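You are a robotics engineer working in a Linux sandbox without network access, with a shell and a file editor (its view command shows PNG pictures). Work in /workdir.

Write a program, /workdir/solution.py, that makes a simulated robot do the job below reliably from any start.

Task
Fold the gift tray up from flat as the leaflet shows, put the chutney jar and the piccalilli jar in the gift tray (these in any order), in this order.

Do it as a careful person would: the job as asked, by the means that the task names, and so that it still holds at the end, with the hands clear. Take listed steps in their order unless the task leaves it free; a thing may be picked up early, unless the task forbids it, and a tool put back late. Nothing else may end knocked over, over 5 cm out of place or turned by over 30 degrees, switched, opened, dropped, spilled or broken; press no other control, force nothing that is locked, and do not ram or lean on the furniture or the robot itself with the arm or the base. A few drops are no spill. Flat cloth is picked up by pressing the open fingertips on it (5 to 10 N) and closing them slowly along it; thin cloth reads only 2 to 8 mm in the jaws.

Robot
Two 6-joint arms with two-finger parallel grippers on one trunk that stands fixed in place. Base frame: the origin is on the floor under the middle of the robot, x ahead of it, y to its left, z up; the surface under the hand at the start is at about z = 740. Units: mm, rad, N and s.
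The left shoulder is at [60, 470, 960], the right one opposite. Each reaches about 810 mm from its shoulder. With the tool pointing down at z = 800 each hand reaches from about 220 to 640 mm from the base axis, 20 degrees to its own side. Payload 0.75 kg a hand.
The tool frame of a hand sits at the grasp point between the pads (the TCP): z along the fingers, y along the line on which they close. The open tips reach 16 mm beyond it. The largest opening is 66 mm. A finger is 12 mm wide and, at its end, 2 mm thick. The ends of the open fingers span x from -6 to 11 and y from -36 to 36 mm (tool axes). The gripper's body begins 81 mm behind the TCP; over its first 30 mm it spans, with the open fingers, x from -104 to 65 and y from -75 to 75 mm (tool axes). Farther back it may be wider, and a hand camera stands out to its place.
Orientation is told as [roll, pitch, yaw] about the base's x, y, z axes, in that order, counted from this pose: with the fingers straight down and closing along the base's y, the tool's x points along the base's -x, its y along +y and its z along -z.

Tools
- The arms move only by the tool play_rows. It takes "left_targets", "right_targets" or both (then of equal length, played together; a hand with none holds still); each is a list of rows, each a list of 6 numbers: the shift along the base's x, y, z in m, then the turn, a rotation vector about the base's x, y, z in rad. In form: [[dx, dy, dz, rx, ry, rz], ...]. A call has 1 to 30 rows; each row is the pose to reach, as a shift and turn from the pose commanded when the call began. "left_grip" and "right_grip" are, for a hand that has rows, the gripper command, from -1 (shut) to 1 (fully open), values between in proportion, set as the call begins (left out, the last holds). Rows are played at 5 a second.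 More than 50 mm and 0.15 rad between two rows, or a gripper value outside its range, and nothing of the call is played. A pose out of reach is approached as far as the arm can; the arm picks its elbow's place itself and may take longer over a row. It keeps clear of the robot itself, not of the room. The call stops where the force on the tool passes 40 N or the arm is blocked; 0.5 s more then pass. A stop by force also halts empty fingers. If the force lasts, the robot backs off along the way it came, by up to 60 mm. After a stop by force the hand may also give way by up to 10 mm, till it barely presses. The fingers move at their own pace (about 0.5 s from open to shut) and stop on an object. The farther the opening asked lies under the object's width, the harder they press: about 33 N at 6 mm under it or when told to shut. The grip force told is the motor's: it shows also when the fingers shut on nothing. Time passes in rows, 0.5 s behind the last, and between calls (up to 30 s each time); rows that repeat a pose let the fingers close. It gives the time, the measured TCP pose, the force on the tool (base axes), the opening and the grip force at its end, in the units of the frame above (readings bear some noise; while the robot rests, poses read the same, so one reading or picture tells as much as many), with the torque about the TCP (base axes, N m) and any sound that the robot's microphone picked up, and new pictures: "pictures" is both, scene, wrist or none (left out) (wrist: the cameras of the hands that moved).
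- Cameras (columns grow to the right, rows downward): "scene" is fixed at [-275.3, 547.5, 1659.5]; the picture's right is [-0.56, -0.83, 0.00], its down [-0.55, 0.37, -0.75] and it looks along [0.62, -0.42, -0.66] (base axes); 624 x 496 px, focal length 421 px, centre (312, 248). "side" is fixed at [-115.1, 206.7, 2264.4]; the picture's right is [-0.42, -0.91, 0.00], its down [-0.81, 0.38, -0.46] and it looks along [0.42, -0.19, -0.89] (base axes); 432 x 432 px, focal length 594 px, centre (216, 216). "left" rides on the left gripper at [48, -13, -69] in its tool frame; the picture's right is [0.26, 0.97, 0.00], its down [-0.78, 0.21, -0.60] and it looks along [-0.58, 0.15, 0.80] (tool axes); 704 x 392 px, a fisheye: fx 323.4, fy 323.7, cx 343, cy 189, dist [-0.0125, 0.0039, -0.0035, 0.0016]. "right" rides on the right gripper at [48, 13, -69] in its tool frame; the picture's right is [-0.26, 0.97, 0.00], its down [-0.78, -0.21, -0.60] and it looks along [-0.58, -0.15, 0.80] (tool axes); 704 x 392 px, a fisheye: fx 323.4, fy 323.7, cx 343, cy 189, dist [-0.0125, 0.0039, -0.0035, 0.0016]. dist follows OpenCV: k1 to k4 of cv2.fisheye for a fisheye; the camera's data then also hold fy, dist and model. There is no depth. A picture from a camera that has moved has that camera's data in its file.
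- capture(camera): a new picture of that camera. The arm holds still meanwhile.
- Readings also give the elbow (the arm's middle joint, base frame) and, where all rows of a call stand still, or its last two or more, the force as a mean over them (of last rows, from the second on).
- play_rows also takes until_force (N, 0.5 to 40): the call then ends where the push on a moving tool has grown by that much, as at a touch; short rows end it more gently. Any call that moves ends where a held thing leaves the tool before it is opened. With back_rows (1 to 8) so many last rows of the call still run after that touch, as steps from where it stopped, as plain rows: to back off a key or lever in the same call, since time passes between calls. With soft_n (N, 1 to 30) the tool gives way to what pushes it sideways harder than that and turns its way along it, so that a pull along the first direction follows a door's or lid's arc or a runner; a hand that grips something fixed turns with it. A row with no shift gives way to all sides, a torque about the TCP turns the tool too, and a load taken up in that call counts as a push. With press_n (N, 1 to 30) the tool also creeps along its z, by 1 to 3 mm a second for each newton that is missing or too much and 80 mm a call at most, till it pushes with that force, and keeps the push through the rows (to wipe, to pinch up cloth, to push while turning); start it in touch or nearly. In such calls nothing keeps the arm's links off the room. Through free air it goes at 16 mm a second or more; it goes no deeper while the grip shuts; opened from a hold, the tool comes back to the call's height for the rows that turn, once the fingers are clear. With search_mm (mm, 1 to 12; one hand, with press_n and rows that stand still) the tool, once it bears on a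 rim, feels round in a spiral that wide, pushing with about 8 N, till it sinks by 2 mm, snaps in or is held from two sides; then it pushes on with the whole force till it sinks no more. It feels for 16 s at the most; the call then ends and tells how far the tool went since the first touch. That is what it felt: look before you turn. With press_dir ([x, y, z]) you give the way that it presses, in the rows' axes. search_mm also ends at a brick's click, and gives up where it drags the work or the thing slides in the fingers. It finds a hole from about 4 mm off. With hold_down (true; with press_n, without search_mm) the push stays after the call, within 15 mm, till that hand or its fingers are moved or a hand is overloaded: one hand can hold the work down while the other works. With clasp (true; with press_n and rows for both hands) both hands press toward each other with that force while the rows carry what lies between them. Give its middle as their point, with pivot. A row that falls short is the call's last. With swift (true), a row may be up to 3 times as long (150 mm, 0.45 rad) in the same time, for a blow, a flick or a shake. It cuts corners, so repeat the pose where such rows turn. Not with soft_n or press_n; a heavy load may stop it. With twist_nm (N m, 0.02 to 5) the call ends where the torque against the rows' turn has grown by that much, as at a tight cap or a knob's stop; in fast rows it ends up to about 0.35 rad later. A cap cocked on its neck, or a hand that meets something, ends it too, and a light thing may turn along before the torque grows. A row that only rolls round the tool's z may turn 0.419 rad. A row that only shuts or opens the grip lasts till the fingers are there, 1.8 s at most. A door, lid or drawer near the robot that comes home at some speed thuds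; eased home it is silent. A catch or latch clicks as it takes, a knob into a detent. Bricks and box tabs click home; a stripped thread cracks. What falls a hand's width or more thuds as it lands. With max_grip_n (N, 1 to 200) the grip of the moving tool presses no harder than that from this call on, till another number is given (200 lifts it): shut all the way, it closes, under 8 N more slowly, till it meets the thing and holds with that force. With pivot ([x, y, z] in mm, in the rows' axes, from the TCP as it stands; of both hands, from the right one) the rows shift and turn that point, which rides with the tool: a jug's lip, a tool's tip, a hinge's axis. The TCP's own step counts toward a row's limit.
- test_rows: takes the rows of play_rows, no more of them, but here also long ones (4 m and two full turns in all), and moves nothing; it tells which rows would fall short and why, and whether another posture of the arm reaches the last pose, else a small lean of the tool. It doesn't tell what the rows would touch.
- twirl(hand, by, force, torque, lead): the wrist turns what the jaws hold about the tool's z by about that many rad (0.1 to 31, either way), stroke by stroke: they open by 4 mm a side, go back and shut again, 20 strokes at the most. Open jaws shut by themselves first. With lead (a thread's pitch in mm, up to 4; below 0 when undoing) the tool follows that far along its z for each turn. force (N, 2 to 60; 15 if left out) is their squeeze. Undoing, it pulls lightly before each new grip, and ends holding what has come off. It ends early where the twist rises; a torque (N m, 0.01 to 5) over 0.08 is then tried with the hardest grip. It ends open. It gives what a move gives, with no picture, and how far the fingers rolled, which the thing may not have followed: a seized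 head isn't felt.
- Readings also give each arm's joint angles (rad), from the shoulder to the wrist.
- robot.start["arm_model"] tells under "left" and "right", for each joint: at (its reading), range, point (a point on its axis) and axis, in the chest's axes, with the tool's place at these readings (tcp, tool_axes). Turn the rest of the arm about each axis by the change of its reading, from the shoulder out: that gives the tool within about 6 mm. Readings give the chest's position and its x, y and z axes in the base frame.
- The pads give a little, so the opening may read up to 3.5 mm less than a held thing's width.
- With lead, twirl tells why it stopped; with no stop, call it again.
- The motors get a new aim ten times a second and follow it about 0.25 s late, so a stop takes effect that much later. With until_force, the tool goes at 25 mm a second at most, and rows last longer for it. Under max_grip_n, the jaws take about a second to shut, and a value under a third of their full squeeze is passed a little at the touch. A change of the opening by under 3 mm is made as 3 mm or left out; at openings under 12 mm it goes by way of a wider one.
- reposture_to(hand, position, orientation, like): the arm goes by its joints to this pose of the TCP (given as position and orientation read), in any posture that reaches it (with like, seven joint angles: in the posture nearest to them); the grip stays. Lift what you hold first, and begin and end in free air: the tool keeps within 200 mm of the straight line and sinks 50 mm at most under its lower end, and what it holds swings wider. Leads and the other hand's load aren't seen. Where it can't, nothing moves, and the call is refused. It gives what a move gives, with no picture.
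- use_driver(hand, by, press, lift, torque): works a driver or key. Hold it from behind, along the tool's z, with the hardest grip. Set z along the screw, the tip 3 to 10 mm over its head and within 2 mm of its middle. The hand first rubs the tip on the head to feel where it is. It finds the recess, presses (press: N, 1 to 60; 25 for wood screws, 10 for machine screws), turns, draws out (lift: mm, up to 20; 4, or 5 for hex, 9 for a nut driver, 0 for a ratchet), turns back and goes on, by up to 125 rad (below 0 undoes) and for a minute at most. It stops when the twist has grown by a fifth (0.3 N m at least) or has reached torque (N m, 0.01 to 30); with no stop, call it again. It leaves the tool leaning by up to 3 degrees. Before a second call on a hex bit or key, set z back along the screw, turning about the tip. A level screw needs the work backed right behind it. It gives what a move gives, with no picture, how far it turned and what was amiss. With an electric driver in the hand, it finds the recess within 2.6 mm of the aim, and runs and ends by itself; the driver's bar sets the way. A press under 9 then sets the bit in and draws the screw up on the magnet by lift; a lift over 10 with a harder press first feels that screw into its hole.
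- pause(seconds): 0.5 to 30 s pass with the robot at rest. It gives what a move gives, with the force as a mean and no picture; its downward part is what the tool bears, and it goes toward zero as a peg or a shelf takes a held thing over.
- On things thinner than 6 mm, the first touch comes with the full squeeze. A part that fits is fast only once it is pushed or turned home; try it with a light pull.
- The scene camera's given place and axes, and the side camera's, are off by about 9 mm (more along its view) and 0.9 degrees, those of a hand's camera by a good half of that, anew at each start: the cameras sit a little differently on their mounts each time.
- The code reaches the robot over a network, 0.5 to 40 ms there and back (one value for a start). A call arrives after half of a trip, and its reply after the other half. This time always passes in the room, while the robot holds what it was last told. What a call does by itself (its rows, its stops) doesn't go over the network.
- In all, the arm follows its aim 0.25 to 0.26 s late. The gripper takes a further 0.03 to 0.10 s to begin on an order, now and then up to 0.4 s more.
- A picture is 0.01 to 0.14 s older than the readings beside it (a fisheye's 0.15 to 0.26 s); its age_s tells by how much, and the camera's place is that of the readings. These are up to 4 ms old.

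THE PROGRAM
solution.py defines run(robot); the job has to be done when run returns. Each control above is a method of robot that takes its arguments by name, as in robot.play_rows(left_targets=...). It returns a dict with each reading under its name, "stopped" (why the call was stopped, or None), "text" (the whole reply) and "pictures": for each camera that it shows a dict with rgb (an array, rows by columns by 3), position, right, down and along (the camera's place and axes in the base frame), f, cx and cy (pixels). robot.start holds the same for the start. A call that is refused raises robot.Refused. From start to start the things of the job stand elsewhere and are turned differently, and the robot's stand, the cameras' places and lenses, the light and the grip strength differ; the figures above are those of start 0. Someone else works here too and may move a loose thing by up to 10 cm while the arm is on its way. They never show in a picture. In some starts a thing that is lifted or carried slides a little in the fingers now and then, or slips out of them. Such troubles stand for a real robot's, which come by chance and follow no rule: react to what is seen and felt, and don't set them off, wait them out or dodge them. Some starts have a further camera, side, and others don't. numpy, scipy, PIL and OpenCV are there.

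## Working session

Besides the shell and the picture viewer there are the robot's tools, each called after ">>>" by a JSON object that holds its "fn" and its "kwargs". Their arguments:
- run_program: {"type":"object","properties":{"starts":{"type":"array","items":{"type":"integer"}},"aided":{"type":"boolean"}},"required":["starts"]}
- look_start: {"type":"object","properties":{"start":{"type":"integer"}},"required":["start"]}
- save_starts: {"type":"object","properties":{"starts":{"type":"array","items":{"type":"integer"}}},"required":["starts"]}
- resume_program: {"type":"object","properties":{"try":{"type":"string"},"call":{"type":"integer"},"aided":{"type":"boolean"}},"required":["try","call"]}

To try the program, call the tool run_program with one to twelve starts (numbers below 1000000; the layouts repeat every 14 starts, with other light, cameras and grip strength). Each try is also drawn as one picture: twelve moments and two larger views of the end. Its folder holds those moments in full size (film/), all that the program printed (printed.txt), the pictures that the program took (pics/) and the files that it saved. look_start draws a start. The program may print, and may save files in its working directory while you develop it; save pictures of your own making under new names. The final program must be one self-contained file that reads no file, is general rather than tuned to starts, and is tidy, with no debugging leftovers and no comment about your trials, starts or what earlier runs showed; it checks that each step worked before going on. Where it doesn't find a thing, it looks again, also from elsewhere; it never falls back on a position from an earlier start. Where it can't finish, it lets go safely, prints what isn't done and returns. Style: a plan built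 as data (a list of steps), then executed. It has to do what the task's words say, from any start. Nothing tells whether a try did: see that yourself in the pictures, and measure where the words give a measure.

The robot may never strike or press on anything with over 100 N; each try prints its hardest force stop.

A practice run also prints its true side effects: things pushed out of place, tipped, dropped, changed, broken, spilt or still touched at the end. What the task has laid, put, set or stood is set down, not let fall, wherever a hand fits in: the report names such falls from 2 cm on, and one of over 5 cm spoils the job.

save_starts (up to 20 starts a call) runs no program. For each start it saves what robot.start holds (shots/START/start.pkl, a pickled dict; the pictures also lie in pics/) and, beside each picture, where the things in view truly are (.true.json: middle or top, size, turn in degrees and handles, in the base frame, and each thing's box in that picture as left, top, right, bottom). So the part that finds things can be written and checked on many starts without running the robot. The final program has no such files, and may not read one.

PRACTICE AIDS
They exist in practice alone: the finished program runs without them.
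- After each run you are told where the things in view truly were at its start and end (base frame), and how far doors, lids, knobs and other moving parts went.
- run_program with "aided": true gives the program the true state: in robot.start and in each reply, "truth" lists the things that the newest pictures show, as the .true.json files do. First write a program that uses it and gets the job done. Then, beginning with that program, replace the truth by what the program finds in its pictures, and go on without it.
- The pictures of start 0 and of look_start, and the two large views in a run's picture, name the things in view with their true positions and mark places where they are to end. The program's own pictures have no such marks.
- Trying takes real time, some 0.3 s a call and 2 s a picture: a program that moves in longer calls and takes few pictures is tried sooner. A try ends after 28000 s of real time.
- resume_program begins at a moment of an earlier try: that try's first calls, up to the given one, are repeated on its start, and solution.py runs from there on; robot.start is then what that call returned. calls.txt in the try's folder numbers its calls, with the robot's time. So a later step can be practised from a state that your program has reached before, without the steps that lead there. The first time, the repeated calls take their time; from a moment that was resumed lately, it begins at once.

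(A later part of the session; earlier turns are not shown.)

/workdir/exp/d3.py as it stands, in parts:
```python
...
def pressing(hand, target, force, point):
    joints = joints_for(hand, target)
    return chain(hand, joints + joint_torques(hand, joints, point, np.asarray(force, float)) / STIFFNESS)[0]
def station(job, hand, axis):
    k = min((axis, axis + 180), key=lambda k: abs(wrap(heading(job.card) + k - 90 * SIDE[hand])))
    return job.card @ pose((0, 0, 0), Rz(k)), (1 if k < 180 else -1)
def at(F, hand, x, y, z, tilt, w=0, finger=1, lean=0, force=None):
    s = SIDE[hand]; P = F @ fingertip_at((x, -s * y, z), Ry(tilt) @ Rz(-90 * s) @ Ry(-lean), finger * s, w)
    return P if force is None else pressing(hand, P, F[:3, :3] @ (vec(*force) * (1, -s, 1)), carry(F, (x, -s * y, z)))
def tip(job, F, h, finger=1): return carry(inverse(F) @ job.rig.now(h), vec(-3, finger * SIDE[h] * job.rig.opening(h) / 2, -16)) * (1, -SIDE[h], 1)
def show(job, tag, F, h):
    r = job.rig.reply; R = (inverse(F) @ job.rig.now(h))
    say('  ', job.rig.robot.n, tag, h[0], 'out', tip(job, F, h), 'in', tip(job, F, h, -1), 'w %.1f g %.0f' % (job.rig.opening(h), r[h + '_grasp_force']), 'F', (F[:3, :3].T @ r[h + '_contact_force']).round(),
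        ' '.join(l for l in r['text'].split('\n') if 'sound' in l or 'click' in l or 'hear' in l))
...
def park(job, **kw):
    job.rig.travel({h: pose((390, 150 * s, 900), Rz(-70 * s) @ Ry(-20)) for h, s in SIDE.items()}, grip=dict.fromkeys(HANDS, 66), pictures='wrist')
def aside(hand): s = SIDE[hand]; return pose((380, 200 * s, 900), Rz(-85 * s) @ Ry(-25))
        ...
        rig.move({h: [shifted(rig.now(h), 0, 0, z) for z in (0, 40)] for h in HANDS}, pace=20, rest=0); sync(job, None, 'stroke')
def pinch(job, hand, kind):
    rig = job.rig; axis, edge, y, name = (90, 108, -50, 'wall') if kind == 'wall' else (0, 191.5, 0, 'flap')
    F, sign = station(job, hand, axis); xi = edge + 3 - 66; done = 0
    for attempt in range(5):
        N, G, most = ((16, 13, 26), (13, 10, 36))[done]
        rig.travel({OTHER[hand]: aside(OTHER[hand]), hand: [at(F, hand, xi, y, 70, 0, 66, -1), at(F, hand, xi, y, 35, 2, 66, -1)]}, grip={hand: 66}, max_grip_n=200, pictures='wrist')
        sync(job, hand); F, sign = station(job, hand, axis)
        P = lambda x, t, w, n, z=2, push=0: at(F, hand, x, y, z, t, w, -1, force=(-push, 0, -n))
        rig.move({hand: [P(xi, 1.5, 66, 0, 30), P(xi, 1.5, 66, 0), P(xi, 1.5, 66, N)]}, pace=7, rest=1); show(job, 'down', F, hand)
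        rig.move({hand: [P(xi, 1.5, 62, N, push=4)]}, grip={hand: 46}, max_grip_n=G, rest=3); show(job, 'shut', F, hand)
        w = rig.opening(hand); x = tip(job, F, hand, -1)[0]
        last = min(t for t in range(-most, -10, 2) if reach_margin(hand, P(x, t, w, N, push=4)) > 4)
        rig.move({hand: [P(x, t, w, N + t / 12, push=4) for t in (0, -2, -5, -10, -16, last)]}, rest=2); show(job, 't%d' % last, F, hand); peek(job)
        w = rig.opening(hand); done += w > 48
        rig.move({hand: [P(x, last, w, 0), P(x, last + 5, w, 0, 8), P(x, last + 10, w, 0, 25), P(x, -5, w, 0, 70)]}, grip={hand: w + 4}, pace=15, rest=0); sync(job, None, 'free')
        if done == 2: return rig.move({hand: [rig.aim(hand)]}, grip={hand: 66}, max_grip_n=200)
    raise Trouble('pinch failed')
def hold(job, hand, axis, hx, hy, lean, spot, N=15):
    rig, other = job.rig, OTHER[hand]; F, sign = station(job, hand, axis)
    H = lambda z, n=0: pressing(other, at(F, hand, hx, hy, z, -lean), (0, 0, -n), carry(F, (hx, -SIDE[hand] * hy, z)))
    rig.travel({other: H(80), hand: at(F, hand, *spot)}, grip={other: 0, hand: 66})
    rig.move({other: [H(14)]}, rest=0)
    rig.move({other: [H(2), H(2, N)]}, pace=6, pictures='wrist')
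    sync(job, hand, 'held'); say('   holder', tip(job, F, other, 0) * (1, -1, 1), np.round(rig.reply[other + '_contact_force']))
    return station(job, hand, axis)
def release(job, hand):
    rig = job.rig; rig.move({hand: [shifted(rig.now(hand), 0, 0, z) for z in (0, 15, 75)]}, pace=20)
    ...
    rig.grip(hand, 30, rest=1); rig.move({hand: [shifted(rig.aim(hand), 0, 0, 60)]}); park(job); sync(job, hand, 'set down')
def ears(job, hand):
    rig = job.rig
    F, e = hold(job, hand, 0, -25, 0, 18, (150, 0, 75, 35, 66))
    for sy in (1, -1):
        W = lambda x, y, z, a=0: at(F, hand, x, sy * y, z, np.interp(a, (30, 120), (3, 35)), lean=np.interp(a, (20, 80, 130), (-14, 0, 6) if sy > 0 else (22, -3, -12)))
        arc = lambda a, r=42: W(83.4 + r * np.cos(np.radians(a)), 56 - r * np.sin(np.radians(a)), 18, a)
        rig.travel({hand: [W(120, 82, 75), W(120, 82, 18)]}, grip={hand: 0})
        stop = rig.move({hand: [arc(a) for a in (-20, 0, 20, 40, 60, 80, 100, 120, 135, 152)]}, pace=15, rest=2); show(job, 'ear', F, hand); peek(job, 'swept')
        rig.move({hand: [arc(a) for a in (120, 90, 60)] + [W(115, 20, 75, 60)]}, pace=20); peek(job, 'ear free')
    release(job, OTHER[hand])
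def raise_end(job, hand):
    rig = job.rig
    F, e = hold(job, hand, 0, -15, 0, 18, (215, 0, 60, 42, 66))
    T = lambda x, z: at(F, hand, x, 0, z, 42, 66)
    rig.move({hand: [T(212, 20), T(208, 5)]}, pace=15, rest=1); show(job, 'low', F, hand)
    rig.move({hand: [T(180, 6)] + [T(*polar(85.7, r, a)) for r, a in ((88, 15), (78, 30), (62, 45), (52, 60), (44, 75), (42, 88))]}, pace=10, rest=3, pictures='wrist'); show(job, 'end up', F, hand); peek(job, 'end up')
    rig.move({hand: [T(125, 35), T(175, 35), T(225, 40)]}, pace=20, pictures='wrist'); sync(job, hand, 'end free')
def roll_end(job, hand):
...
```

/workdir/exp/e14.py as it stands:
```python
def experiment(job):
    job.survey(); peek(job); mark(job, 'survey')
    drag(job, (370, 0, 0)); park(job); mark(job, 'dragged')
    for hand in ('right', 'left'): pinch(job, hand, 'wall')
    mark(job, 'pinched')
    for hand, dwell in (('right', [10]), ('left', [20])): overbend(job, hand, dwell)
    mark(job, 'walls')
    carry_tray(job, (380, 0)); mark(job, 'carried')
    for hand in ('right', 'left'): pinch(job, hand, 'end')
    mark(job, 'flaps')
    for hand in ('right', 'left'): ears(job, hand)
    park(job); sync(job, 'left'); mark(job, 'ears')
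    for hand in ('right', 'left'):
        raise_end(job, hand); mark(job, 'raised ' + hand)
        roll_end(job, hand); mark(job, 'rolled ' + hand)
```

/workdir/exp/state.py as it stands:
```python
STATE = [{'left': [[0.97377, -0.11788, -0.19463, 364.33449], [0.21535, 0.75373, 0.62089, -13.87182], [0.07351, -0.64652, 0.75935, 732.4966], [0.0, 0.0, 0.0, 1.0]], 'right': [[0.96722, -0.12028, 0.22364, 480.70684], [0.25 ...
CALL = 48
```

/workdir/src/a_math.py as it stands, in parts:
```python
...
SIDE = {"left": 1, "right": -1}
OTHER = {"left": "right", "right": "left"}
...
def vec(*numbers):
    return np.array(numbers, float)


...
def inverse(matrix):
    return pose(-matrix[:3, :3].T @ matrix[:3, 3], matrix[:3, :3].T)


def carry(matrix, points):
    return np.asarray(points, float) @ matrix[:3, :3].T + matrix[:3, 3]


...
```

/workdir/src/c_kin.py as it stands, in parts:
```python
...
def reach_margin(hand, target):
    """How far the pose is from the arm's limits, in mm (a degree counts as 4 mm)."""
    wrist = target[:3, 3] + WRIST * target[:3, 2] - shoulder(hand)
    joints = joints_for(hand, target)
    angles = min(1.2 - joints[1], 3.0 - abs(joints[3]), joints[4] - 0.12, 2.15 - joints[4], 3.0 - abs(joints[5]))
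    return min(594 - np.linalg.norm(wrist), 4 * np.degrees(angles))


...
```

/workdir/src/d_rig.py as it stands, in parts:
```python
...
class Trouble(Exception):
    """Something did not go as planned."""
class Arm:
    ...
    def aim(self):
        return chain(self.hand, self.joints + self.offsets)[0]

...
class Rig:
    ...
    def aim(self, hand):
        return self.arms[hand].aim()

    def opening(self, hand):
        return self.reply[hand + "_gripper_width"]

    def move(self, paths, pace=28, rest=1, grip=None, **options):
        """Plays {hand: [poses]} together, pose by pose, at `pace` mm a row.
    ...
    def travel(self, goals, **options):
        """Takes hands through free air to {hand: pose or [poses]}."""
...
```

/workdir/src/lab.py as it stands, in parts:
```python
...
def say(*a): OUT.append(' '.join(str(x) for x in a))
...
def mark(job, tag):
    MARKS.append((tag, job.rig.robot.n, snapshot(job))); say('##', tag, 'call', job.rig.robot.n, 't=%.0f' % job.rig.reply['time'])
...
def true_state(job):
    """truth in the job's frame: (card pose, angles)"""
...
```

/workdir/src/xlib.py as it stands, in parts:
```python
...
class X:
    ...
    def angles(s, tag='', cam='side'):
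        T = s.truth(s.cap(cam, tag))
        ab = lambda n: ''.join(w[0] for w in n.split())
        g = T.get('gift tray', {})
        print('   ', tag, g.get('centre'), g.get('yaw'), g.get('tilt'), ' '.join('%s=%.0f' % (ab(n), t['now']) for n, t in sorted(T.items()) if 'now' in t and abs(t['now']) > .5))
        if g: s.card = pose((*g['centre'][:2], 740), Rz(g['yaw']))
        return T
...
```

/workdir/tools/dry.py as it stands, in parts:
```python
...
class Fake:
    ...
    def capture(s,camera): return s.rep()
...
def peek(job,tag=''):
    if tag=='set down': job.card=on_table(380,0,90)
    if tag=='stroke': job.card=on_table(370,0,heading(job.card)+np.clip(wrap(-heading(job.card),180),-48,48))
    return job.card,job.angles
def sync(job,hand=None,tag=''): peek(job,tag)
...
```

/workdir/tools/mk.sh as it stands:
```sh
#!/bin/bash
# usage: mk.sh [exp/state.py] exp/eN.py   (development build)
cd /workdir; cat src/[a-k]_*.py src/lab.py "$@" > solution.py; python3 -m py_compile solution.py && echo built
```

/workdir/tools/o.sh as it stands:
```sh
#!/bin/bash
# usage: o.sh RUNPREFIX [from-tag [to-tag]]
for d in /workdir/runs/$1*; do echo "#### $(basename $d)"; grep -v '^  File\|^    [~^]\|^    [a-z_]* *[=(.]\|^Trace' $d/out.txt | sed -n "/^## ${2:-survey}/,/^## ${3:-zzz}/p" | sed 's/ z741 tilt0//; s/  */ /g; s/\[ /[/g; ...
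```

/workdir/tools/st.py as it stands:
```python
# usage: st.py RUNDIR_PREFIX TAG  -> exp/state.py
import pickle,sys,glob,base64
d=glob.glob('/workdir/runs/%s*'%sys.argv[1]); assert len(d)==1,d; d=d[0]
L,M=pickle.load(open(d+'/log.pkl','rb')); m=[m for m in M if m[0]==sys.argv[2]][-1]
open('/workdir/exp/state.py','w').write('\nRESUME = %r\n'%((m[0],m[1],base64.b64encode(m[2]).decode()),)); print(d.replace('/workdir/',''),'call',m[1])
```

```bash
cd /workdir
python3 - <<'E'
s=open('/workdir/exp/d3.py').read()
a=s.index('def pinch('); b=s.index('def hold(')
s=s[:a]+'''def pinch(job, hand, kind):
    rig = job.rig; axis, edge, y, name = (90, 108, -50, 'wall') if kind == 'wall' else (0, 191, 0, 'flap')
    F, sign = station(job, hand, axis); N = 15
    for attempt in range(3):
        x = edge + 2.5 - 66
        rig.travel({OTHER[hand]: aside(OTHER[hand]), hand: [at(F, hand, x, y, 70, 0, 66, -1), at(F, hand, x, y, 25, 2, 66, -1)]}, grip={hand: 66}, max_grip_n=200, pictures='wrist')
        sync(job, hand); F, sign = station(job, hand, axis)
        P = lambda t, w, n, z=2: at(F, hand, x, y, z, t, w, -1, force=(0, 0, -n))
        rig.move({hand: [P(2, 66, 0, 20), P(2, 66, 0), P(2, 66, N)]}, pace=7, rest=1); show(job, 'down', F, hand)
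        for most in (13, 36):
            rig.move({hand: [P(2, 64, N), P(2, 62, N), P(2, 61, N), P(3.5, 61, N)]}, grip={hand: 46}, max_grip_n=10, rest=2); show(job, 'shut', F, hand)
            w = rig.opening(hand)
            last = min(t for t in range(-most, -10, 2) if reach_margin(hand, P(t, w, N)) > 4)
            rig.move({hand: [P(t, w, N + t / 12) for t in (1, -2, -7, last)]}, rest=1); show(job, 't%d' % last, F, hand); peek(job)
            w = rig.opening(hand)
            if w < 48 or most > 20: break
            rig.move({hand: [P(last, w + 4, N - 5), P(2, w + 4, N - 5), P(2, w + 4, N)]}, grip={hand: w + 4}, rest=0); show(job, 'back', F, hand); peek(job)
        rig.move({hand: [P(last, w, 0), P(last + 5, w, 0, 8), P(last + 10, w, 0, 25), P(-5, w, 0, 70)]}, grip={hand: w + 4}, pace=15, rest=0); sync(job, None, 'free')
        if w > 48: return rig.move({hand: [rig.aim(hand)]}, grip={hand: 66}, max_grip_n=200)
    raise Trouble('pinch failed')
'''+s[b:]
open('/workdir/exp/d3.py','w').write(s)
E
python3 tools/st.py 022_start2 dragged; tools/mk.sh exp/d3.py exp/e14.py && python3 tools/dry.py 474 33 91 | tail -3
```

```text
runs/022_start2 call 24
built
## rolled right call 110 t=273
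## raised left call 116 t=289
## rolled left call 129 t=311
```

>>> {"fn": "run_program", "kwargs": {"starts": [2,9], "aided": true}}

```text
start 2: the program ran to its end; ended at 189 s after 109 calls; force stops 0; side effects: gifttray right side is still touched; gifttray right inner is still touched; picture: runs/023_start2/film.png
truly, at the start (base frame, mm): gift tray middle [474.0, 33.0, 741.0], turned 91.0 degrees; chutney jar middle [283.0, 237.0, 762.0], turned -19.0 degrees; gift tray inside top [470.0, 33.0, 742.0], turned 91.0 degrees; piccalilli jar middle [439.0, -322.0, 762.0], turned -104.0 degrees; gift tray left back ear middle [395.0, -76.0, 741.0], turned to 0.0 degrees (shut 90.0, open 0.0); gift tray left inner wall middle [477.0, -135.0, 741.0], turned to -0.0 degrees (shut 90.0, open 0.0); gift tray left wall top middle [477.0, -107.0, 741.0], turned to -0.0 degrees (shut 90.0, open 0.0); gift tray left outer wall middle [476.0, -79.0, 741.0], turned to 0.0 degrees (shut 90.0, open 0.0); gift tray back wall middle [392.0, 32.0, 741.0], turned to -0.0 degrees (shut 90.0, open 0.0); gift tray left front ear middle [556.0, -73.0, 741.0], turned to -0.0 degrees (shut 90.0, open 0.0); gift tray right back ear middle [391.0, 139.0, 741.0], turned to -0.0 degrees (shut 90.0, open 0.0); gift tray right inner wall middle [470.0, 201.0, 741.0], turned to -0.0 degrees (shut 90.0, open 0.0); gift tray right wall top middle [471.0, 174.0, 741.0], turned to -0.0 degrees (shut 90.0, open 0.0); gift tray right outer wall middle [471.0, 145.0, 741.0], turned to 0.0 degrees (shut 90.0, open 0.0); gift tray front wall middle [556.0, 35.0, 741.0], turned to -0.0 degrees (shut 90.0, open 0.0); gift tray right front ear middle [552.0, 143.0, 741.0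], turned to -0.0 degrees (shut 90.0, open 0.0)
truly, at the end (base frame, mm): gift tray middle [380.0, -1.0, 741.0], turned -90.0 degrees; chutney jar middle [283.0, 237.0, 762.0], turned -19.0 degrees; gift tray inside top [384.0, -1.0, 742.0], turned -90.0 degrees; piccalilli jar middle [439.0, -322.0, 762.0], turned -104.0 degrees; gift tray right inner wall middle [379.0, -167.0, 750.0], turned to 10.2 degrees (shut 90.0, open 0.0); gift tray right wall top middle [379.0, -141.0, 741.0], turned to 8.7 degrees (shut 90.0, open 0.0); gift tray right outer wall middle [380.0, -113.0, 741.0], turned to -0.1 degrees (shut 90.0, open 0.0); gift tray right back ear middle [438.0, -109.0, 765.0], turned to -0.1 degrees (shut 90.0, open 0.0); gift tray right front ear middle [322.0, -108.0, 765.0], turned to -0.9 degrees (shut 90.0, open 0.0); gift tray left inner wall middle [381.0, 167.0, 741.0], turned to -0.2 degrees (shut 90.0, open 0.0); gift tray back wall middle [439.0, -1.0, 767.0], turned to 85.1 degrees (shut 90.0, open 0.0); gift tray front wall middle [323.0, 0.0, 767.0], turned to 86.5 degrees (shut 90.0, open 0.0); gift tray left wall top middle [381.0, 140.0, 741.0], turned to -0.1 degrees (shut 90.0, open 0.0); gift tray left front ear middle [323.0, 107.0, 765.0], turned to -0.9 degrees (shut 90.0, open 0.0); gift tray left back ear middle [439.0, 107.0, 765.0], turned to -0.1 degrees (shut 90.0, open 0.0); gift tray left outer wall middle [381.0, 111.0, 741.0], turned to 0.2 degrees (shut 90.0, open 0.0)
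truly, parts that move: gift tray left back ear turns from 90 (shut) to 0 (open) degrees: 0 at the start, -12.9 to 0.7 on the way, -0.1 at the end; gift tray left inner wall turns from 90 (shut) to 0 (open) degrees: -0 at the start, -0.2 to -0 on the way, -0.2 at the end; gift tray left wall top turns from 90 (shut) to 0 (open) degrees: -0 at the start, -0.2 to 0.1 on the way, -0.1 at the end; gift tray left outer wall turns from 90 (shut) to 0 (open) degrees: 0 at the start, 0 to 0.7 on the way, 0.2 at the end; gift tray back wall turns from 90 (shut) to 0 (open) degrees: -0 at the start, -0.2 to 143.9 on the way, 85.1 at the end; gift tray left front ear turns from 90 (shut) to 0 (open) degrees: -0 at the start, -15.1 to 0.4 on the way, -0.9 at the end; gift tray right back ear turns from 90 (shut) to 0 (open) degrees: -0 at the start, -12.9 to 0.7 on the way, -0.1 at the end; gift tray right inner wall turns from 90 (shut) to 0 (open) degrees: -0 at the start, -0 to 10.2 on the way, 10.2 at the end
Refused: 1.018181818181818 is not a number from -1 to 1

start 9: the program ran to its end; ended at 257 s after 151 calls; force stops 0; side effects: gifttray is still touched; picture: runs/023_start9/film.png
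truly, at the start (base frame, mm): gift tray middle [444.0, -152.0, 741.0], turned 81.0 degrees; chutney jar middle [536.0, 233.0, 762.0], turned 99.0 degrees; gift tray inside top [440.0, -152.0, 742.0], turned 81.0 degrees; piccalilli jar middle [327.0, -512.0, 762.0], turned -21.0 degrees; gift tray left inner wall middle [419.0, -319.0, 741.0], turned to -0.0 degrees (shut 90.0, open 0.0); gift tray left wall top middle [423.0, -291.0, 741.0], turned to -0.0 degrees (shut 90.0, open 0.0); gift tray left outer wall middle [427.0, -263.0, 741.0], turned to 0.0 degrees (shut 90.0, open 0.0); gift tray left back ear middle [348.0, -247.0, 741.0], turned to 0.0 degrees (shut 90.0, open 0.0); gift tray left front ear middle [507.0, -271.0, 741.0], turned to -0.0 degrees (shut 90.0, open 0.0); gift tray back wall middle [363.0, -140.0, 741.0], turned to -0.0 degrees (shut 90.0, open 0.0); gift tray front wall middle [526.0, -165.0, 741.0], turned to -0.0 degrees (shut 90.0, open 0.0); gift tray right outer wall middle [462.0, -42.0, 741.0], turned to 0.0 degrees (shut 90.0, open 0.0); gift tray right back ear middle [381.0, -34.0, 741.0], turned to -0.0 degrees (shut 90.0, open 0.0)
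truly, at the end (base frame, mm): gift tray middle [370.0, 0.0, 741.0], turned 79.0 degrees; chutney jar middle [536.0, 233.0, 762.0], turned 99.0 degrees; gift tray inside top [366.0, 1.0, 742.0], turned 79.0 degrees; piccalilli jar middle [327.0, -512.0, 762.0], turned -21.0 degrees; gift tray front wall middle [430.0, -11.0, 767.0], turned to 80.4 degrees (shut 90.0, open 0.0); gift tray back wall middle [313.0, 11.0, 767.0], turned to 84.8 degrees (shut 90.0, open 0.0); gift tray left front ear middle [406.0, -116.0, 766.0], turned to 8.3 degrees (shut 90.0, open 0.0); gift tray left outer wall middle [350.0, -110.0, 741.0], turned to 0.0 degrees (shut 90.0, open 0.0); gift tray right inner wall middle [401.0, 164.0, 749.0], turned to 14.2 degrees (shut 90.0, open 0.0); gift tray right back ear middle [329.0, 117.0, 765.0], turned to -7.8 degrees (shut 90.0, open 0.0); gift tray right wall top middle [396.0, 138.0, 742.0], turned to 1.1 degrees (shut 90.0, open 0.0); gift tray right outer wall middle [391.0, 110.0, 741.0], turned to 0.6 degrees (shut 90.0, open 0.0); gift tray right front ear middle [452.0, 94.0, 765.0], turned to -8.1 degrees (shut 90.0, open 0.0); gift tray left wall top middle [345.0, -138.0, 741.0], turned to 1.2 degrees (shut 90.0, open 0.0); gift tray left back ear middle [290.0, -94.0, 765.0], turned to -8.8 degrees (shut 90.0, open 0.0); gift tray left inner wall middle [340.0, -164.0, 748.0], turned to 15.4 degrees (shut 90.0, open 0.0)
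truly, parts that move: gift tray left inner wall turns from 90 (shut) to 0 (open) degrees: -0 at the start, -0.5 to 41.6 on the way, 15.4 at the end; gift tray left wall top turns from 90 (shut) to 0 (open) degrees: -0 at the start, -0 to 8.8 on the way, 1.2 at the end; gift tray left outer wall turns from 90 (shut) to 0 (open) degrees: 0 at the start, -1.8 to 1.2 on the way, 0 at the end; gift tray left back ear turns from 90 (shut) to 0 (open) degrees: 0 at the start, -20.4 to 0.3 on the way, -8.8 at the end; gift tray left front ear turns from 90 (shut) to 0 (open) degrees: -0 at the start, -21.5 to 27.8 on the way, 8.3 at the end; gift tray back wall turns from 90 (shut) to 0 (open) degrees: -0 at the start, -0.1 to 146.2 on the way, 84.8 at the end; gift tray front wall turns from 90 (shut) to 0 (open) degrees: -0 at the start, -0.1 to 146.7 on the way, 80.4 at the end; gift tray right outer wall turns from 90 (shut) to 0 (open) degrees: 0 at the start, -0.2 to 0.8 on the way, 0.6 at the end
<run_path>.Trouble: the left hand cannot reach there
```

```bash
cd /workdir && tools/o.sh 023_start9 dragged | grep -v 'fit \|^ T [0-9]* \[.*[0-9] *$' | grep -v ' down \| shut \| back \| free \| held'; tools/o.sh 023_start2 dragged | grep ' t-\|W.=.*\|!!' | head -14 | cut -c1-110
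```

```text
#### 023_start9
## dragged call 24 t=43
 29 t-13 r out [106.7 -50.5 16.3] in [47.5 -51.3 2.1] w 60.9 g 8 F [9. -5. 21.] 
 34 t-34 r out [95.5 -49.7 35.] in [47. -50.6 3.] w 58.1 g 8 F [15. -6. 24.] 
 43 t-13 l out [107. -51.6 15.9] in [48.9 -52.2 1.8] w 59.8 g 9 F [13. 7. 23.] 
 48 t-34 l out [85.8 -50.8 27.6] in [46.6 -50.6 2.5] w 46.5 g 0 F [6. 2. 18.] 
 56 t-13 l out [105.3 -50.4 14.7] in [51.3 -50.8 1.6] w 55.6 g 9 F [12. 6. 24.] 
 61 t-32 l out [90.1 -47.8 28.8] in [46.4 -47.7 2.4] w 51.1 g 8 F [2. -1. 22.] 
## pinched call 65 t=100
 holder [-3.3 -42.4 1.1] [2. -7. 20.]
 71 low r out [120.9 40.3 4.3] in [98.9 40.8 30.1] w 33.9 g 0 F [3. -5. 2.] 
 72 over aim [25.3 29.6] r out [17.1 32.5 28.5] in [-4.7 32.7 54.1] w 33.6 g 0 F [6. -4. 7.] 
 T 73 overbent [381.8 -13.] 2 e--=-14 e+-=-14 W-=145 W+=15
 T 75 dwelt [381.8 -13.] 2 e--=-22 e+-=-22 W-=147 W+=15
 holder [-6.5 -43.5 0.9]
 holder [-1.6 -43.3 1.8] [4. 7. 20.]
 84 low l out [120.6 42.5 7.6] in [98.5 43.1 33.3] w 33.9 g 0 F [3. 4. 4.] 
 85 over aim [25.3 29.6] l out [19. 32.7 29.8] in [-2.8 32.9 55.4] w 33.6 g 0 F [7. 5. 7.] 
 T 86 overbent [380.8 -11.] 2 e--=-8 e-+=-12 e+-=-8 e++=-12 W-=87 W+=144
 T 88 dwelt [380.8 -11.] 2 e--=-8 e-+=-20 e+-=-8 e++=-20 W-=87 W+=146
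 holder [-3.6 -45.5 1.8]
## walls call 91 t=167
grip 1.0
 T 96 gripped [380.8 -12.] 2 e--=-8 e-+=-8 e+-=-8 e++=-8 W-=87 W+=89
 T 98 carried [379.7 -1.] 90 z743 tilt1 e--=-8 e-+=-8 e+-=-8 e++=-8 W-=87 W+=90
## carried call 102 t=187
 107 t-13 r out [190.1 -1.2 16.7] in [130.3 -2. 2.] w 61.6 g 8 F [7. -6. 19.] 
 112 t-36 r out [178.2 -0.2 35.1] in [132.4 -1.2 3.] w 56.0 g 8 F [13. -8. 24.] 
 121 t-13 l out [191.5 -1.2 15.9] in [135.6 -1.8 2.6] w 57.4 g 8 F [12. 8. 24.] 
 126 t-36 l out [178.5 -0. 34.6] in [133.3 -0.4 3.4] w 54.9 g 9 F [12. 6. 24.] 
## flaps call 130 t=224
 holder [-27. -1.9 1.6] [5. -8. 18.]
 137 ear r out [70.5 61.3 17.6] in [70.5 61.3 17.6] w 0.0 g 23 F [8. 0. 4.] 
 T 138 swept [383.7 1.] 89 z742 tilt0 e--=28 e-+=-8 e+-=-8 e++=-8 E-=-2 F-=15 F+=14 T-=2 W-=97 W+=87
 142 ear r out [46.9 -37.6 17.2] in [46.9 -37.6 17.2] w 0.0 g 22 F [-2. 2. -2.] 
 T 143 swept [369.7 -5.1] 79 e--=8 e-+=-9 e+-=-8 e++=-8 F-=15 F+=14 W-=82 W+=85
 holder [-25.7 -2.3 1.8] [4. 8. 18.]
 try: experiment(job)
 ~~~~~~~~~~^^^^^
 for hand in ('right', 'left'): ears(job, hand)
 ~~~~^^^^^^^^^^^
 raise Trouble(f"the {hand} hand cannot reach there")
<run_path>.Trouble: the left hand cannot reach there

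 29 t-13 r out [97.3 -52.4 12.6] in [50.1 -52.8 1.3] w 48.6 g 0 F [4. -2. 16.] 
 34 t-30 r out [84. -49.4 23.] in [46.4 -49.7 1.6] w 43.2 g 0 F [12. -4. 20.] 
 42 t-13 r out [106.6 -50.8 15.9] in [49.2 -51.7 1.5] w 59.2 g 9 F [10. -5. 21.] 
 T 43 [371.8 12.7] 179 W+=19
 T 45 [372.8 13.7] 179 W+=3
 47 t-28 r out [95.9 -49.4 27.7] in [46.5 -50. 1.8] w 55.8 g 8 F [13. -5. 21.] 
 T 48 [374.8 17.7] 178 W+=34
 T 50 free [374.8 20.7] 178 W+=11
 T 53 [374.8 20.7] 178 W+=11
 56 t-13 l out [106.7 -50.2 16.3] in [47.8 -50.9 2.2] w 60.5 g 8 F [8. 4. 21.] 
 T 57 [374.8 21.7] 178 W-=18 W+=11
 T 59 [374.8 21.7] 178 W-=2 W+=11
 61 t-36 l out [93.7 -49.4 36.] in [46.8 -50.1 2.7] w 57.5 g 9 F [12. 5. 25.] 
 T 62 [374.8 21.7] 178 W-=46 W+=11
```

```bash
cd /workdir && sed -i 's/grip={hand: w + 4}/grip={hand: min(w + 4, 66)}/g' exp/d3.py && python3 tools/st.py 023_start9 flaps && cat > exp/e15.py <<'E'
def sweep(job, hand, F, e, sy, zs, stepwise, r=42):
    rig = job.rig
    W = lambda x, y, z, a=0: at(F, hand, x, sy * y, z, np.interp(a, (30, 120), (3, 35)), lean=np.interp(a, (20, 80, 130), (-8, 0, 6) if sy > 0 else (22, -3, -12)))
    arc = lambda a: W(83.4 + r * np.cos(np.radians(a)), 56 - r * np.sin(np.radians(a)), np.interp(a, (0, 60), zs), a)
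    name = ('ear', e, int(sy * -SIDE[hand] * e))
    say('== ear', name, zs)
    rig.travel({hand: [W(118, 80, 75), W(118, 80, 25)]}, grip={hand: 0}); rig.move({hand: [W(118, 80, zs[0])]}, pace=8)
    for group in ([(-15,), (0,), (10,), (20,), (32,), (45,)] if stepwise else [(-15, 0, 20, 45)]):
        rig.move({hand: [arc(a) for a in group]}, pace=12, rest=1); t = tip(job, F, hand); P, A = true_state(job) if rig.robot.capture(camera='scene') else None
        say('   a', group[-1], 'miss', t - carry(inverse(F) @ arc(group[-1]), vec(-3, 0, -16)) * (1, -SIDE[hand], 1), 'z %.1f' % t[2], 'ear %.0f wall %.1f end %.1f' % (A[name], A['wall', name[2]], A['end', e]))
    if A[name] > 40:
        rig.move({hand: [arc(a) for a in (60, 80, 100, 120, 135, 150)]}, pace=15, rest=2); peek(job, 'swept')
        rig.move({hand: [arc(a) for a in (120, 90, 60)] + [W(115, 20, 75, 60)]}, pace=20); return True
    rig.move({hand: [arc(0), W(118, 80, 25), W(118, 80, 75)]})
def experiment(job):
    for hand in ('right', 'left'):
        F, e = hold(job, hand, 0, -25, 0, 18, (150, 0, 75, 35, 66))
        for sy in (1, -1):
            for zs, step in ([((18, 18), 1)] if (hand, sy) == ('right', 1) else []) + [((10, 18), hand == 'right'), ((9, 30), 1)]:
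                if sweep(job, hand, F, e, sy, zs, step): break
        release(job, OTHER[hand])
    park(job); sync(job, 'left'); mark(job, 'ears')
    for hand in ('right', 'left'):
        raise_end(job, hand); mark(job, 'raised ' + hand)
        roll_end(job, hand); mark(job, 'rolled ' + hand)
E
tools/mk.sh exp/state.py exp/d3.py exp/e15.py
```

```text
runs/023_start9 call 130
built
```

>>> {"fn": "resume_program", "kwargs": {"try": "023_start9", "call": 130, "aided": true}}

```text
start 9: the program ran to its end; ended at 358 s after 146 calls; force stops 2, the hardest at 40 N; side effects: gifttray left inner is still touched; picture: runs/024_start9/film.png
truly, at the start (base frame, mm): gift tray middle [444.0, -152.0, 741.0], turned 81.0 degrees; chutney jar middle [536.0, 233.0, 762.0], turned 99.0 degrees; gift tray inside top [440.0, -152.0, 742.0], turned 81.0 degrees; piccalilli jar middle [327.0, -512.0, 762.0], turned -21.0 degrees; gift tray left inner wall middle [419.0, -319.0, 741.0], turned to -0.0 degrees (shut 90.0, open 0.0); gift tray left wall top middle [423.0, -291.0, 741.0], turned to -0.0 degrees (shut 90.0, open 0.0); gift tray left outer wall middle [427.0, -263.0, 741.0], turned to 0.0 degrees (shut 90.0, open 0.0); gift tray left back ear middle [348.0, -247.0, 741.0], turned to 0.0 degrees (shut 90.0, open 0.0); gift tray left front ear middle [507.0, -271.0, 741.0], turned to -0.0 degrees (shut 90.0, open 0.0); gift tray back wall middle [363.0, -140.0, 741.0], turned to -0.0 degrees (shut 90.0, open 0.0); gift tray front wall middle [526.0, -165.0, 741.0], turned to -0.0 degrees (shut 90.0, open 0.0); gift tray right outer wall middle [462.0, -42.0, 741.0], turned to 0.0 degrees (shut 90.0, open 0.0); gift tray right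 back ear middle [381.0, -34.0, 741.0], turned to -0.0 degrees (shut 90.0, open 0.0)
truly, at the end (base frame, mm): gift tray middle [401.0, 138.0, 741.0], turned 87.0 degrees; chutney jar middle [536.0, 233.0, 762.0], turned 99.0 degrees; gift tray inside top [397.0, 138.0, 742.0], turned 87.0 degrees; piccalilli jar middle [327.0, -512.0, 762.0], turned -21.0 degrees; gift tray left outer wall middle [396.0, 26.0, 742.0], turned to 1.5 degrees (shut 90.0, open 0.0); gift tray left inner wall middle [394.0, -22.0, 762.0], turned to 41.5 degrees (shut 90.0, open 0.0); gift tray left wall top middle [395.0, -2.0, 743.0], turned to 4.2 degrees (shut 90.0, open 0.0); gift tray left back ear middle [339.0, 34.0, 766.0], turned to 12.5 degrees (shut 90.0, open 0.0); gift tray left front ear middle [459.0, 27.0, 765.0], turned to 4.2 degrees (shut 90.0, open 0.0); gift tray back wall middle [339.0, 141.0, 766.0], turned to 75.5 degrees (shut 90.0, open 0.0); gift tray front wall middle [466.0, 135.0, 766.0], turned to 70.2 degrees (shut 90.0, open 0.0); gift tray right outer wall middle [407.0, 250.0, 741.0], turned to 0.3 degrees (shut 90.0, open 0.0); gift tray right back ear middle [347.0, 248.0, 765.0], turned to 7.4 degrees (shut 90.0, open 0.0); gift tray right front ear middle [468.0, 243.0, 765.0], turned to 7.5 degrees (shut 90.0, open 0.0); gift tray right wall top middle [408.0, 278.0, 741.0], turned to 0.6 degrees (shut 90.0, open 0.0); gift tray right inner wall middle [409.0, 305.0, 748.0], turned to 14.0 degrees (shut 90.0, open 0.0)
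truly, parts that move: gift tray left inner wall turns from 90 (shut) to 0 (open) degrees: -0 at the start, -0.5 to 45.5 on the way, 41.5 at the end; gift tray left wall top turns from 90 (shut) to 0 (open) degrees: -0 at the start, -0 to 8.8 on the way, 4.2 at the end; gift tray left outer wall turns from 90 (shut) to 0 (open) degrees: 0 at the start, -5.3 to 2.8 on the way, 1.5 at the end; gift tray left back ear turns from 90 (shut) to 0 (open) degrees: 0 at the start, -20.4 to 32.1 on the way, 12.5 at the end; gift tray left front ear turns from 90 (shut) to 0 (open) degrees: -0 at the start, -21.5 to 17.1 on the way, 4.2 at the end; gift tray back wall turns from 90 (shut) to 0 (open) degrees: -0 at the start, -0.1 to 146.2 on the way, 75.5 at the end; gift tray front wall turns from 90 (shut) to 0 (open) degrees: -0 at the start, -0.1 to 146.7 on the way, 70.2 at the end; gift tray right outer wall turns from 90 (shut) to 0 (open) degrees: 0 at the start, -1.6 to 1.3 on the way, 0.3 at the end
<run_path>.Trouble: a move through free air was stopped: stopped in row 3 (left hand): the force on the tool passed its limit at 40 N (the readings are from after the stop); the commanded pose is now the measured one
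```

```bash
cd /workdir && sed 's/ z741 tilt0//; s/  */ /g' runs/024_start9/out.txt | grep '^==\|^ a \|!!' | cut -c1-110 | head -48
```

```text
== ear ('ear', -1, -1) (18, 18)
 a -15 miss [ 1.2 -1.3 -5.5] z 12.5 ear -2 wall 87.7 end 0.0
 a 0 miss [ 2.1 -0.5 -5.2] z 12.8 ear 8 wall 93.4 end 0.0
 a 10 miss [ 3.1 0.1 -4.4] z 13.6 ear 15 wall 96.0 end 0.0
 a 20 miss [ 6.3 5.2 -3.1] z 14.9 ear 16 wall 96.4 end -0.1
 a 32 miss [11. 9.8 -2.5] z 15.5 ear 16 wall 97.6 end -0.5
 a 45 miss [14.9 13.9 -1.8] z 16.2 ear 17 wall 99.4 end -1.2
== ear ('ear', -1, -1) (10, 18)
 a -15 miss [ 0.6 -2.5 -4. ] z 6.0 ear 4 wall 87.1 end 0.0
 a 0 miss [ 1.7 -1.9 -3.4] z 6.6 ear 7 wall 89.5 end 0.0
 a 10 miss [ 2.4 -0.5 -2.4] z 8.9 ear 10 wall 94.2 end 0.0
 a 20 miss [ 3.4 2.2 -3.2] z 9.5 ear 15 wall 96.8 end -0.0
 a 32 miss [ 9.5 8. -0.7] z 13.5 ear 15 wall 97.6 end -0.3
 a 45 miss [13.9 12.9 -0.6] z 15.4 ear 16 wall 99.1 end -1.0
== ear ('ear', -1, -1) (9, 30)
 a -15 miss [ 0.8 -1.8 -4.5] z 4.5 ear 4 wall 87.1 end 0.0
 a 0 miss [ 0.6 -1.5 -3.2] z 5.8 ear 6 wall 87.8 end 0.0
 a 10 miss [ 1.6 -0.6 -4. ] z 8.5 ear 10 wall 93.1 end 0.0
 a 20 miss [ 2.6 0.5 -3.4] z 12.6 ear 15 wall 96.8 end -0.0
 a 32 miss [ 8.2 6.4 -2.1] z 18.1 ear 15 wall 97.2 end -0.2
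 a 45 miss [11.9 11.3 -1.3] z 23.4 ear 17 wall 98.4 end -0.9
== ear ('ear', -1, 1) (10, 18)
 a -15 miss [ 0.9 -1.6 0.8] z 10.8 ear 5 wall 87.8 end 0.0
 a 0 miss [-0.1 -1.3 0.1] z 10.1 ear 18 wall 92.2 end 0.0
 a 10 miss [ 1. -2.2 0.1] z 11.4 ear 24 wall 94.2 end 0.0
 a 20 miss [ 2.4 -6.1 -2.1] z 10.6 ear 24 wall 95.1 end -0.4
 a 32 miss [ 4.7 -5. -2.9] z 11.4 ear 25 wall 100.4 end -3.2
 a 45 miss [ 6.5 -4.5 -4.2] z 11.8 ear 25 wall 104.3 end -5.3
== ear ('ear', -1, 1) (9, 30)
 a -15 miss [ 0.6 -0.1 0.9] z 9.9 ear 10 wall 87.3 end 0.0
 a 0 miss [0.7 0.2 1.5] z 10.5 ear 10 wall 87.3 end 0.0
 a 10 miss [1.8 0.5 0.3] z 12.8 ear 10 wall 87.3 end 0.0
 a 20 miss [ 0.2 -0.5 1.1] z 17.1 ear 16 wall 87.3 end 0.0
 a 32 miss [1.9 0.3 0.2] z 20.4 ear 24 wall 92.7 end 0.0
 a 45 miss [ 3.5 -2.6 -1.2] z 23.6 ear 32 wall 93.7 end -0.2
== ear ('ear', 1, -1) (10, 18)
 a 45 miss [14.5 14.7 -1. ] z 15.0 ear 19 wall 98.4 end -1.2
== ear ('ear', 1, -1) (9, 30)
 a -15 miss [ 1.6 -2.5 -2.9] z 6.1 ear 4 wall 87.2 end 0.0
 a 0 miss [ 1.6 -1.4 -2.1] z 6.9 ear 9 wall 89.1 end 0.0
 a 10 miss [ 2.4 -0.9 -2.3] z 10.2 ear 12 wall 94.7 end 0.0
 a 20 miss [ 4.7 1.9 -2. ] z 14.0 ear 16 wall 96.2 end -0.1
 a 32 miss [ 9.3 7.7 -1.6] z 18.6 ear 17 wall 97.1 end -0.4
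 a 45 miss [12.4 10.5 -1.2] z 23.5 ear 22 wall 98.2 end -1.6
== ear ('ear', 1, 1) (10, 18)
 a 45 miss [ 1.7 -6. -2.6] z 13.4 ear 22 wall 97.9 end -1.4
== ear ('ear', 1, 1) (9, 30)
 a -15 miss [0.9 0. 1.1] z 10.1 ear 7 wall 87.4 end 0.0
```

```bash
cd /workdir
python3 - <<'E'
s=open('/workdir/exp/d3.py').read()
a=s.index('def ears('); b=s.index('def raise_end(')
s=s[:a]+'''def ears(job, hand):
    rig, other = job.rig, OTHER[hand]; F, e = station(job, hand, 0)
    H = lambda y, z, n=0: pressing(other, at(F, hand, -28, y, z, -18), (0, 0, -n), carry(F, (-28, -SIDE[hand] * y, z)))
    W = lambda x, y, z: at(F, hand, x, sy * y, z, 35)
    arc = lambda a, r=42: W(83.4 + r * np.cos(np.radians(a)), 59 - r * np.sin(np.radians(a)), 25)
    rig.travel({other: H(0, 80), hand: at(F, hand, 150, 0, 75, 35, 66)}, grip={other: 0, hand: 66}, pictures='wrist'); sync(job, hand); F, e = station(job, hand, 0)
    for sy in (1, -1):
        rig.travel({hand: [W(118, 88, 75), W(118, 88, 25)], other: [H(0, 40), H(0, 14)]}, grip={hand: 0})
        rig.move({other: [H(37 * sy, 10), H(37 * sy, 2), H(37 * sy, 2, 14)]}, pace=9); say('   holder', tip(job, F, other, 0) * (1, -1, 1)); peek(job, 'propped')
        stop = rig.move({hand: [arc(a) for a in (-20, 0, 20, 40, 60, 80, 100, 120, 135, 150)]}, pace=15, rest=2); show(job, 'ear', F, hand); peek(job, 'swept')
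        rig.move({hand: [arc(a) for a in (120, 90, 60)] + [W(115, 20, 75)]}, pace=20, rest=0)
        rig.move({other: [H(37 * sy, 2), H(35 * sy, 12), H(0, 16)]}, pace=15, rest=0); peek(job, 'ear free')
    release(job, other)
'''+s[b:]
open('/workdir/exp/d3.py','w').write(s)
E
cat > exp/e15.py <<'E'
def experiment(job):
    for hand in ('right', 'left'): ears(job, hand)
    park(job); sync(job, 'left'); mark(job, 'ears')
    if min(a for n, a in job.angles.items() if n[0] == 'ear') < 60: return
    for hand in ('right', 'left'):
        raise_end(job, hand); mark(job, 'raised ' + hand)
        roll_end(job, hand); mark(job, 'rolled ' + hand)
E
tools/mk.sh exp/d3.py exp/e14.py && python3 tools/dry.py 474 33 91 | grep '!!\|Tr'; tools/mk.sh exp/state.py exp/d3.py exp/e15.py
```

```text
built
built
```

>>> {"fn": "resume_program", "kwargs": {"try": "023_start9", "call": 130, "aided": true}}

```text
start 9: the program ran to its end; ended at 372 s after 104 calls; force stops 0; side effects: none; picture: runs/025_start9/film.png
truly, at the start (base frame, mm): gift tray middle [444.0, -152.0, 741.0], turned 81.0 degrees; chutney jar middle [536.0, 233.0, 762.0], turned 99.0 degrees; gift tray inside top [440.0, -152.0, 742.0], turned 81.0 degrees; piccalilli jar middle [327.0, -512.0, 762.0], turned -21.0 degrees; gift tray left inner wall middle [419.0, -319.0, 741.0], turned to -0.0 degrees (shut 90.0, open 0.0); gift tray left wall top middle [423.0, -291.0, 741.0], turned to -0.0 degrees (shut 90.0, open 0.0); gift tray left outer wall middle [427.0, -263.0, 741.0], turned to 0.0 degrees (shut 90.0, open 0.0); gift tray left back ear middle [348.0, -247.0, 741.0], turned to 0.0 degrees (shut 90.0, open 0.0); gift tray left front ear middle [507.0, -271.0,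 741.0], turned to -0.0 degrees (shut 90.0, open 0.0); gift tray back wall middle [363.0, -140.0, 741.0], turned to -0.0 degrees (shut 90.0, open 0.0); gift tray front wall middle [526.0, -165.0, 741.0], turned to -0.0 degrees (shut 90.0, open 0.0); gift tray right outer wall middle [462.0, -42.0, 741.0], turned to 0.0 degrees (shut 90.0, open 0.0); gift tray right back ear middle [381.0, -34.0, 741.0], turned to -0.0 degrees (shut 90.0, open 0.0)
truly, at the end (base frame, mm): gift tray middle [380.0, 5.0, 741.0], turned 89.0 degrees; chutney jar middle [536.0, 233.0, 762.0], turned 99.0 degrees; gift tray inside top [376.0, 5.0, 742.0], turned 89.0 degrees; piccalilli jar middle [327.0, -512.0, 762.0], turned -21.0 degrees; gift tray left inner wall middle [379.0, -118.0, 803.0], turned to 65.9 degrees (shut 90.0, open 0.0); gift tray right inner wall middle [381.0, 80.0, 808.0], turned to -28.2 degrees (shut 90.0, open 0.0); gift tray right wall top middle [382.0, 102.0, 792.0], turned to 94.3 degrees (shut 90.0, open 0.0); gift tray left wall top middle [378.0, -122.0, 776.0], turned to -2.7 degrees (shut 90.0, open 0.0); gift tray right outer wall middle [382.0, 98.0, 766.0], turned to 74.6 degrees (shut 90.0, open 0.0); gift tray right front ear middle [423.0, 83.0, 772.0], turned to 101.0 degrees (shut 90.0, open 0.0); gift tray left front ear middle [420.0, -82.0, 772.0], turned to 83.1 degrees (shut 90.0, open 0.0); gift tray right back ear middle [340.0, 85.0, 772.0], turned to 101.1 degrees (shut 90.0, open 0.0); gift tray left outer wall middle [379.0, -100.0, 758.0], turned to 40.5 degrees (shut 90.0, open 0.0); gift tray left back ear middle [338.0, -81.0, 772.0], turned to 82.1 degrees (shut 90.0, open 0.0); gift tray front wall middle [445.0, 4.0, 766.0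], turned to 70.3 degrees (shut 90.0, open 0.0); gift tray back wall middle [316.0, 6.0, 766.0], turned to 70.5 degrees (shut 90.0, open 0.0)
truly, parts that move: gift tray left inner wall turns from 90 (shut) to 0 (open) degrees: -0 at the start, -0 to 132.9 on the way, 65.9 at the end; gift tray left wall top turns from 90 (shut) to 0 (open) degrees: -0 at the start, -19.3 to 84.4 on the way, -2.7 at the end; gift tray left outer wall turns from 90 (shut) to 0 (open) degrees: 0 at the start, 0 to 91.2 on the way, 40.5 at the end; gift tray left back ear turns from 90 (shut) to 0 (open) degrees: 0 at the start, -7.8 to 152.8 on the way, 82.1 at the end; gift tray left front ear turns from 90 (shut) to 0 (open) degrees: -0 at the start, -8.1 to 156.8 on the way, 83.1 at the end; gift tray back wall turns from 90 (shut) to 0 (open) degrees: -0 at the start, -0 to 92.1 on the way, 70.5 at the end; gift tray front wall turns from 90 (shut) to 0 (open) degrees: -0 at the start, -0 to 87.2 on the way, 70.3 at the end; gift tray right outer wall turns from 90 (shut) to 0 (open) degrees: 0 at the start, 0 to 129.1 on the way, 74.6 at the end
```

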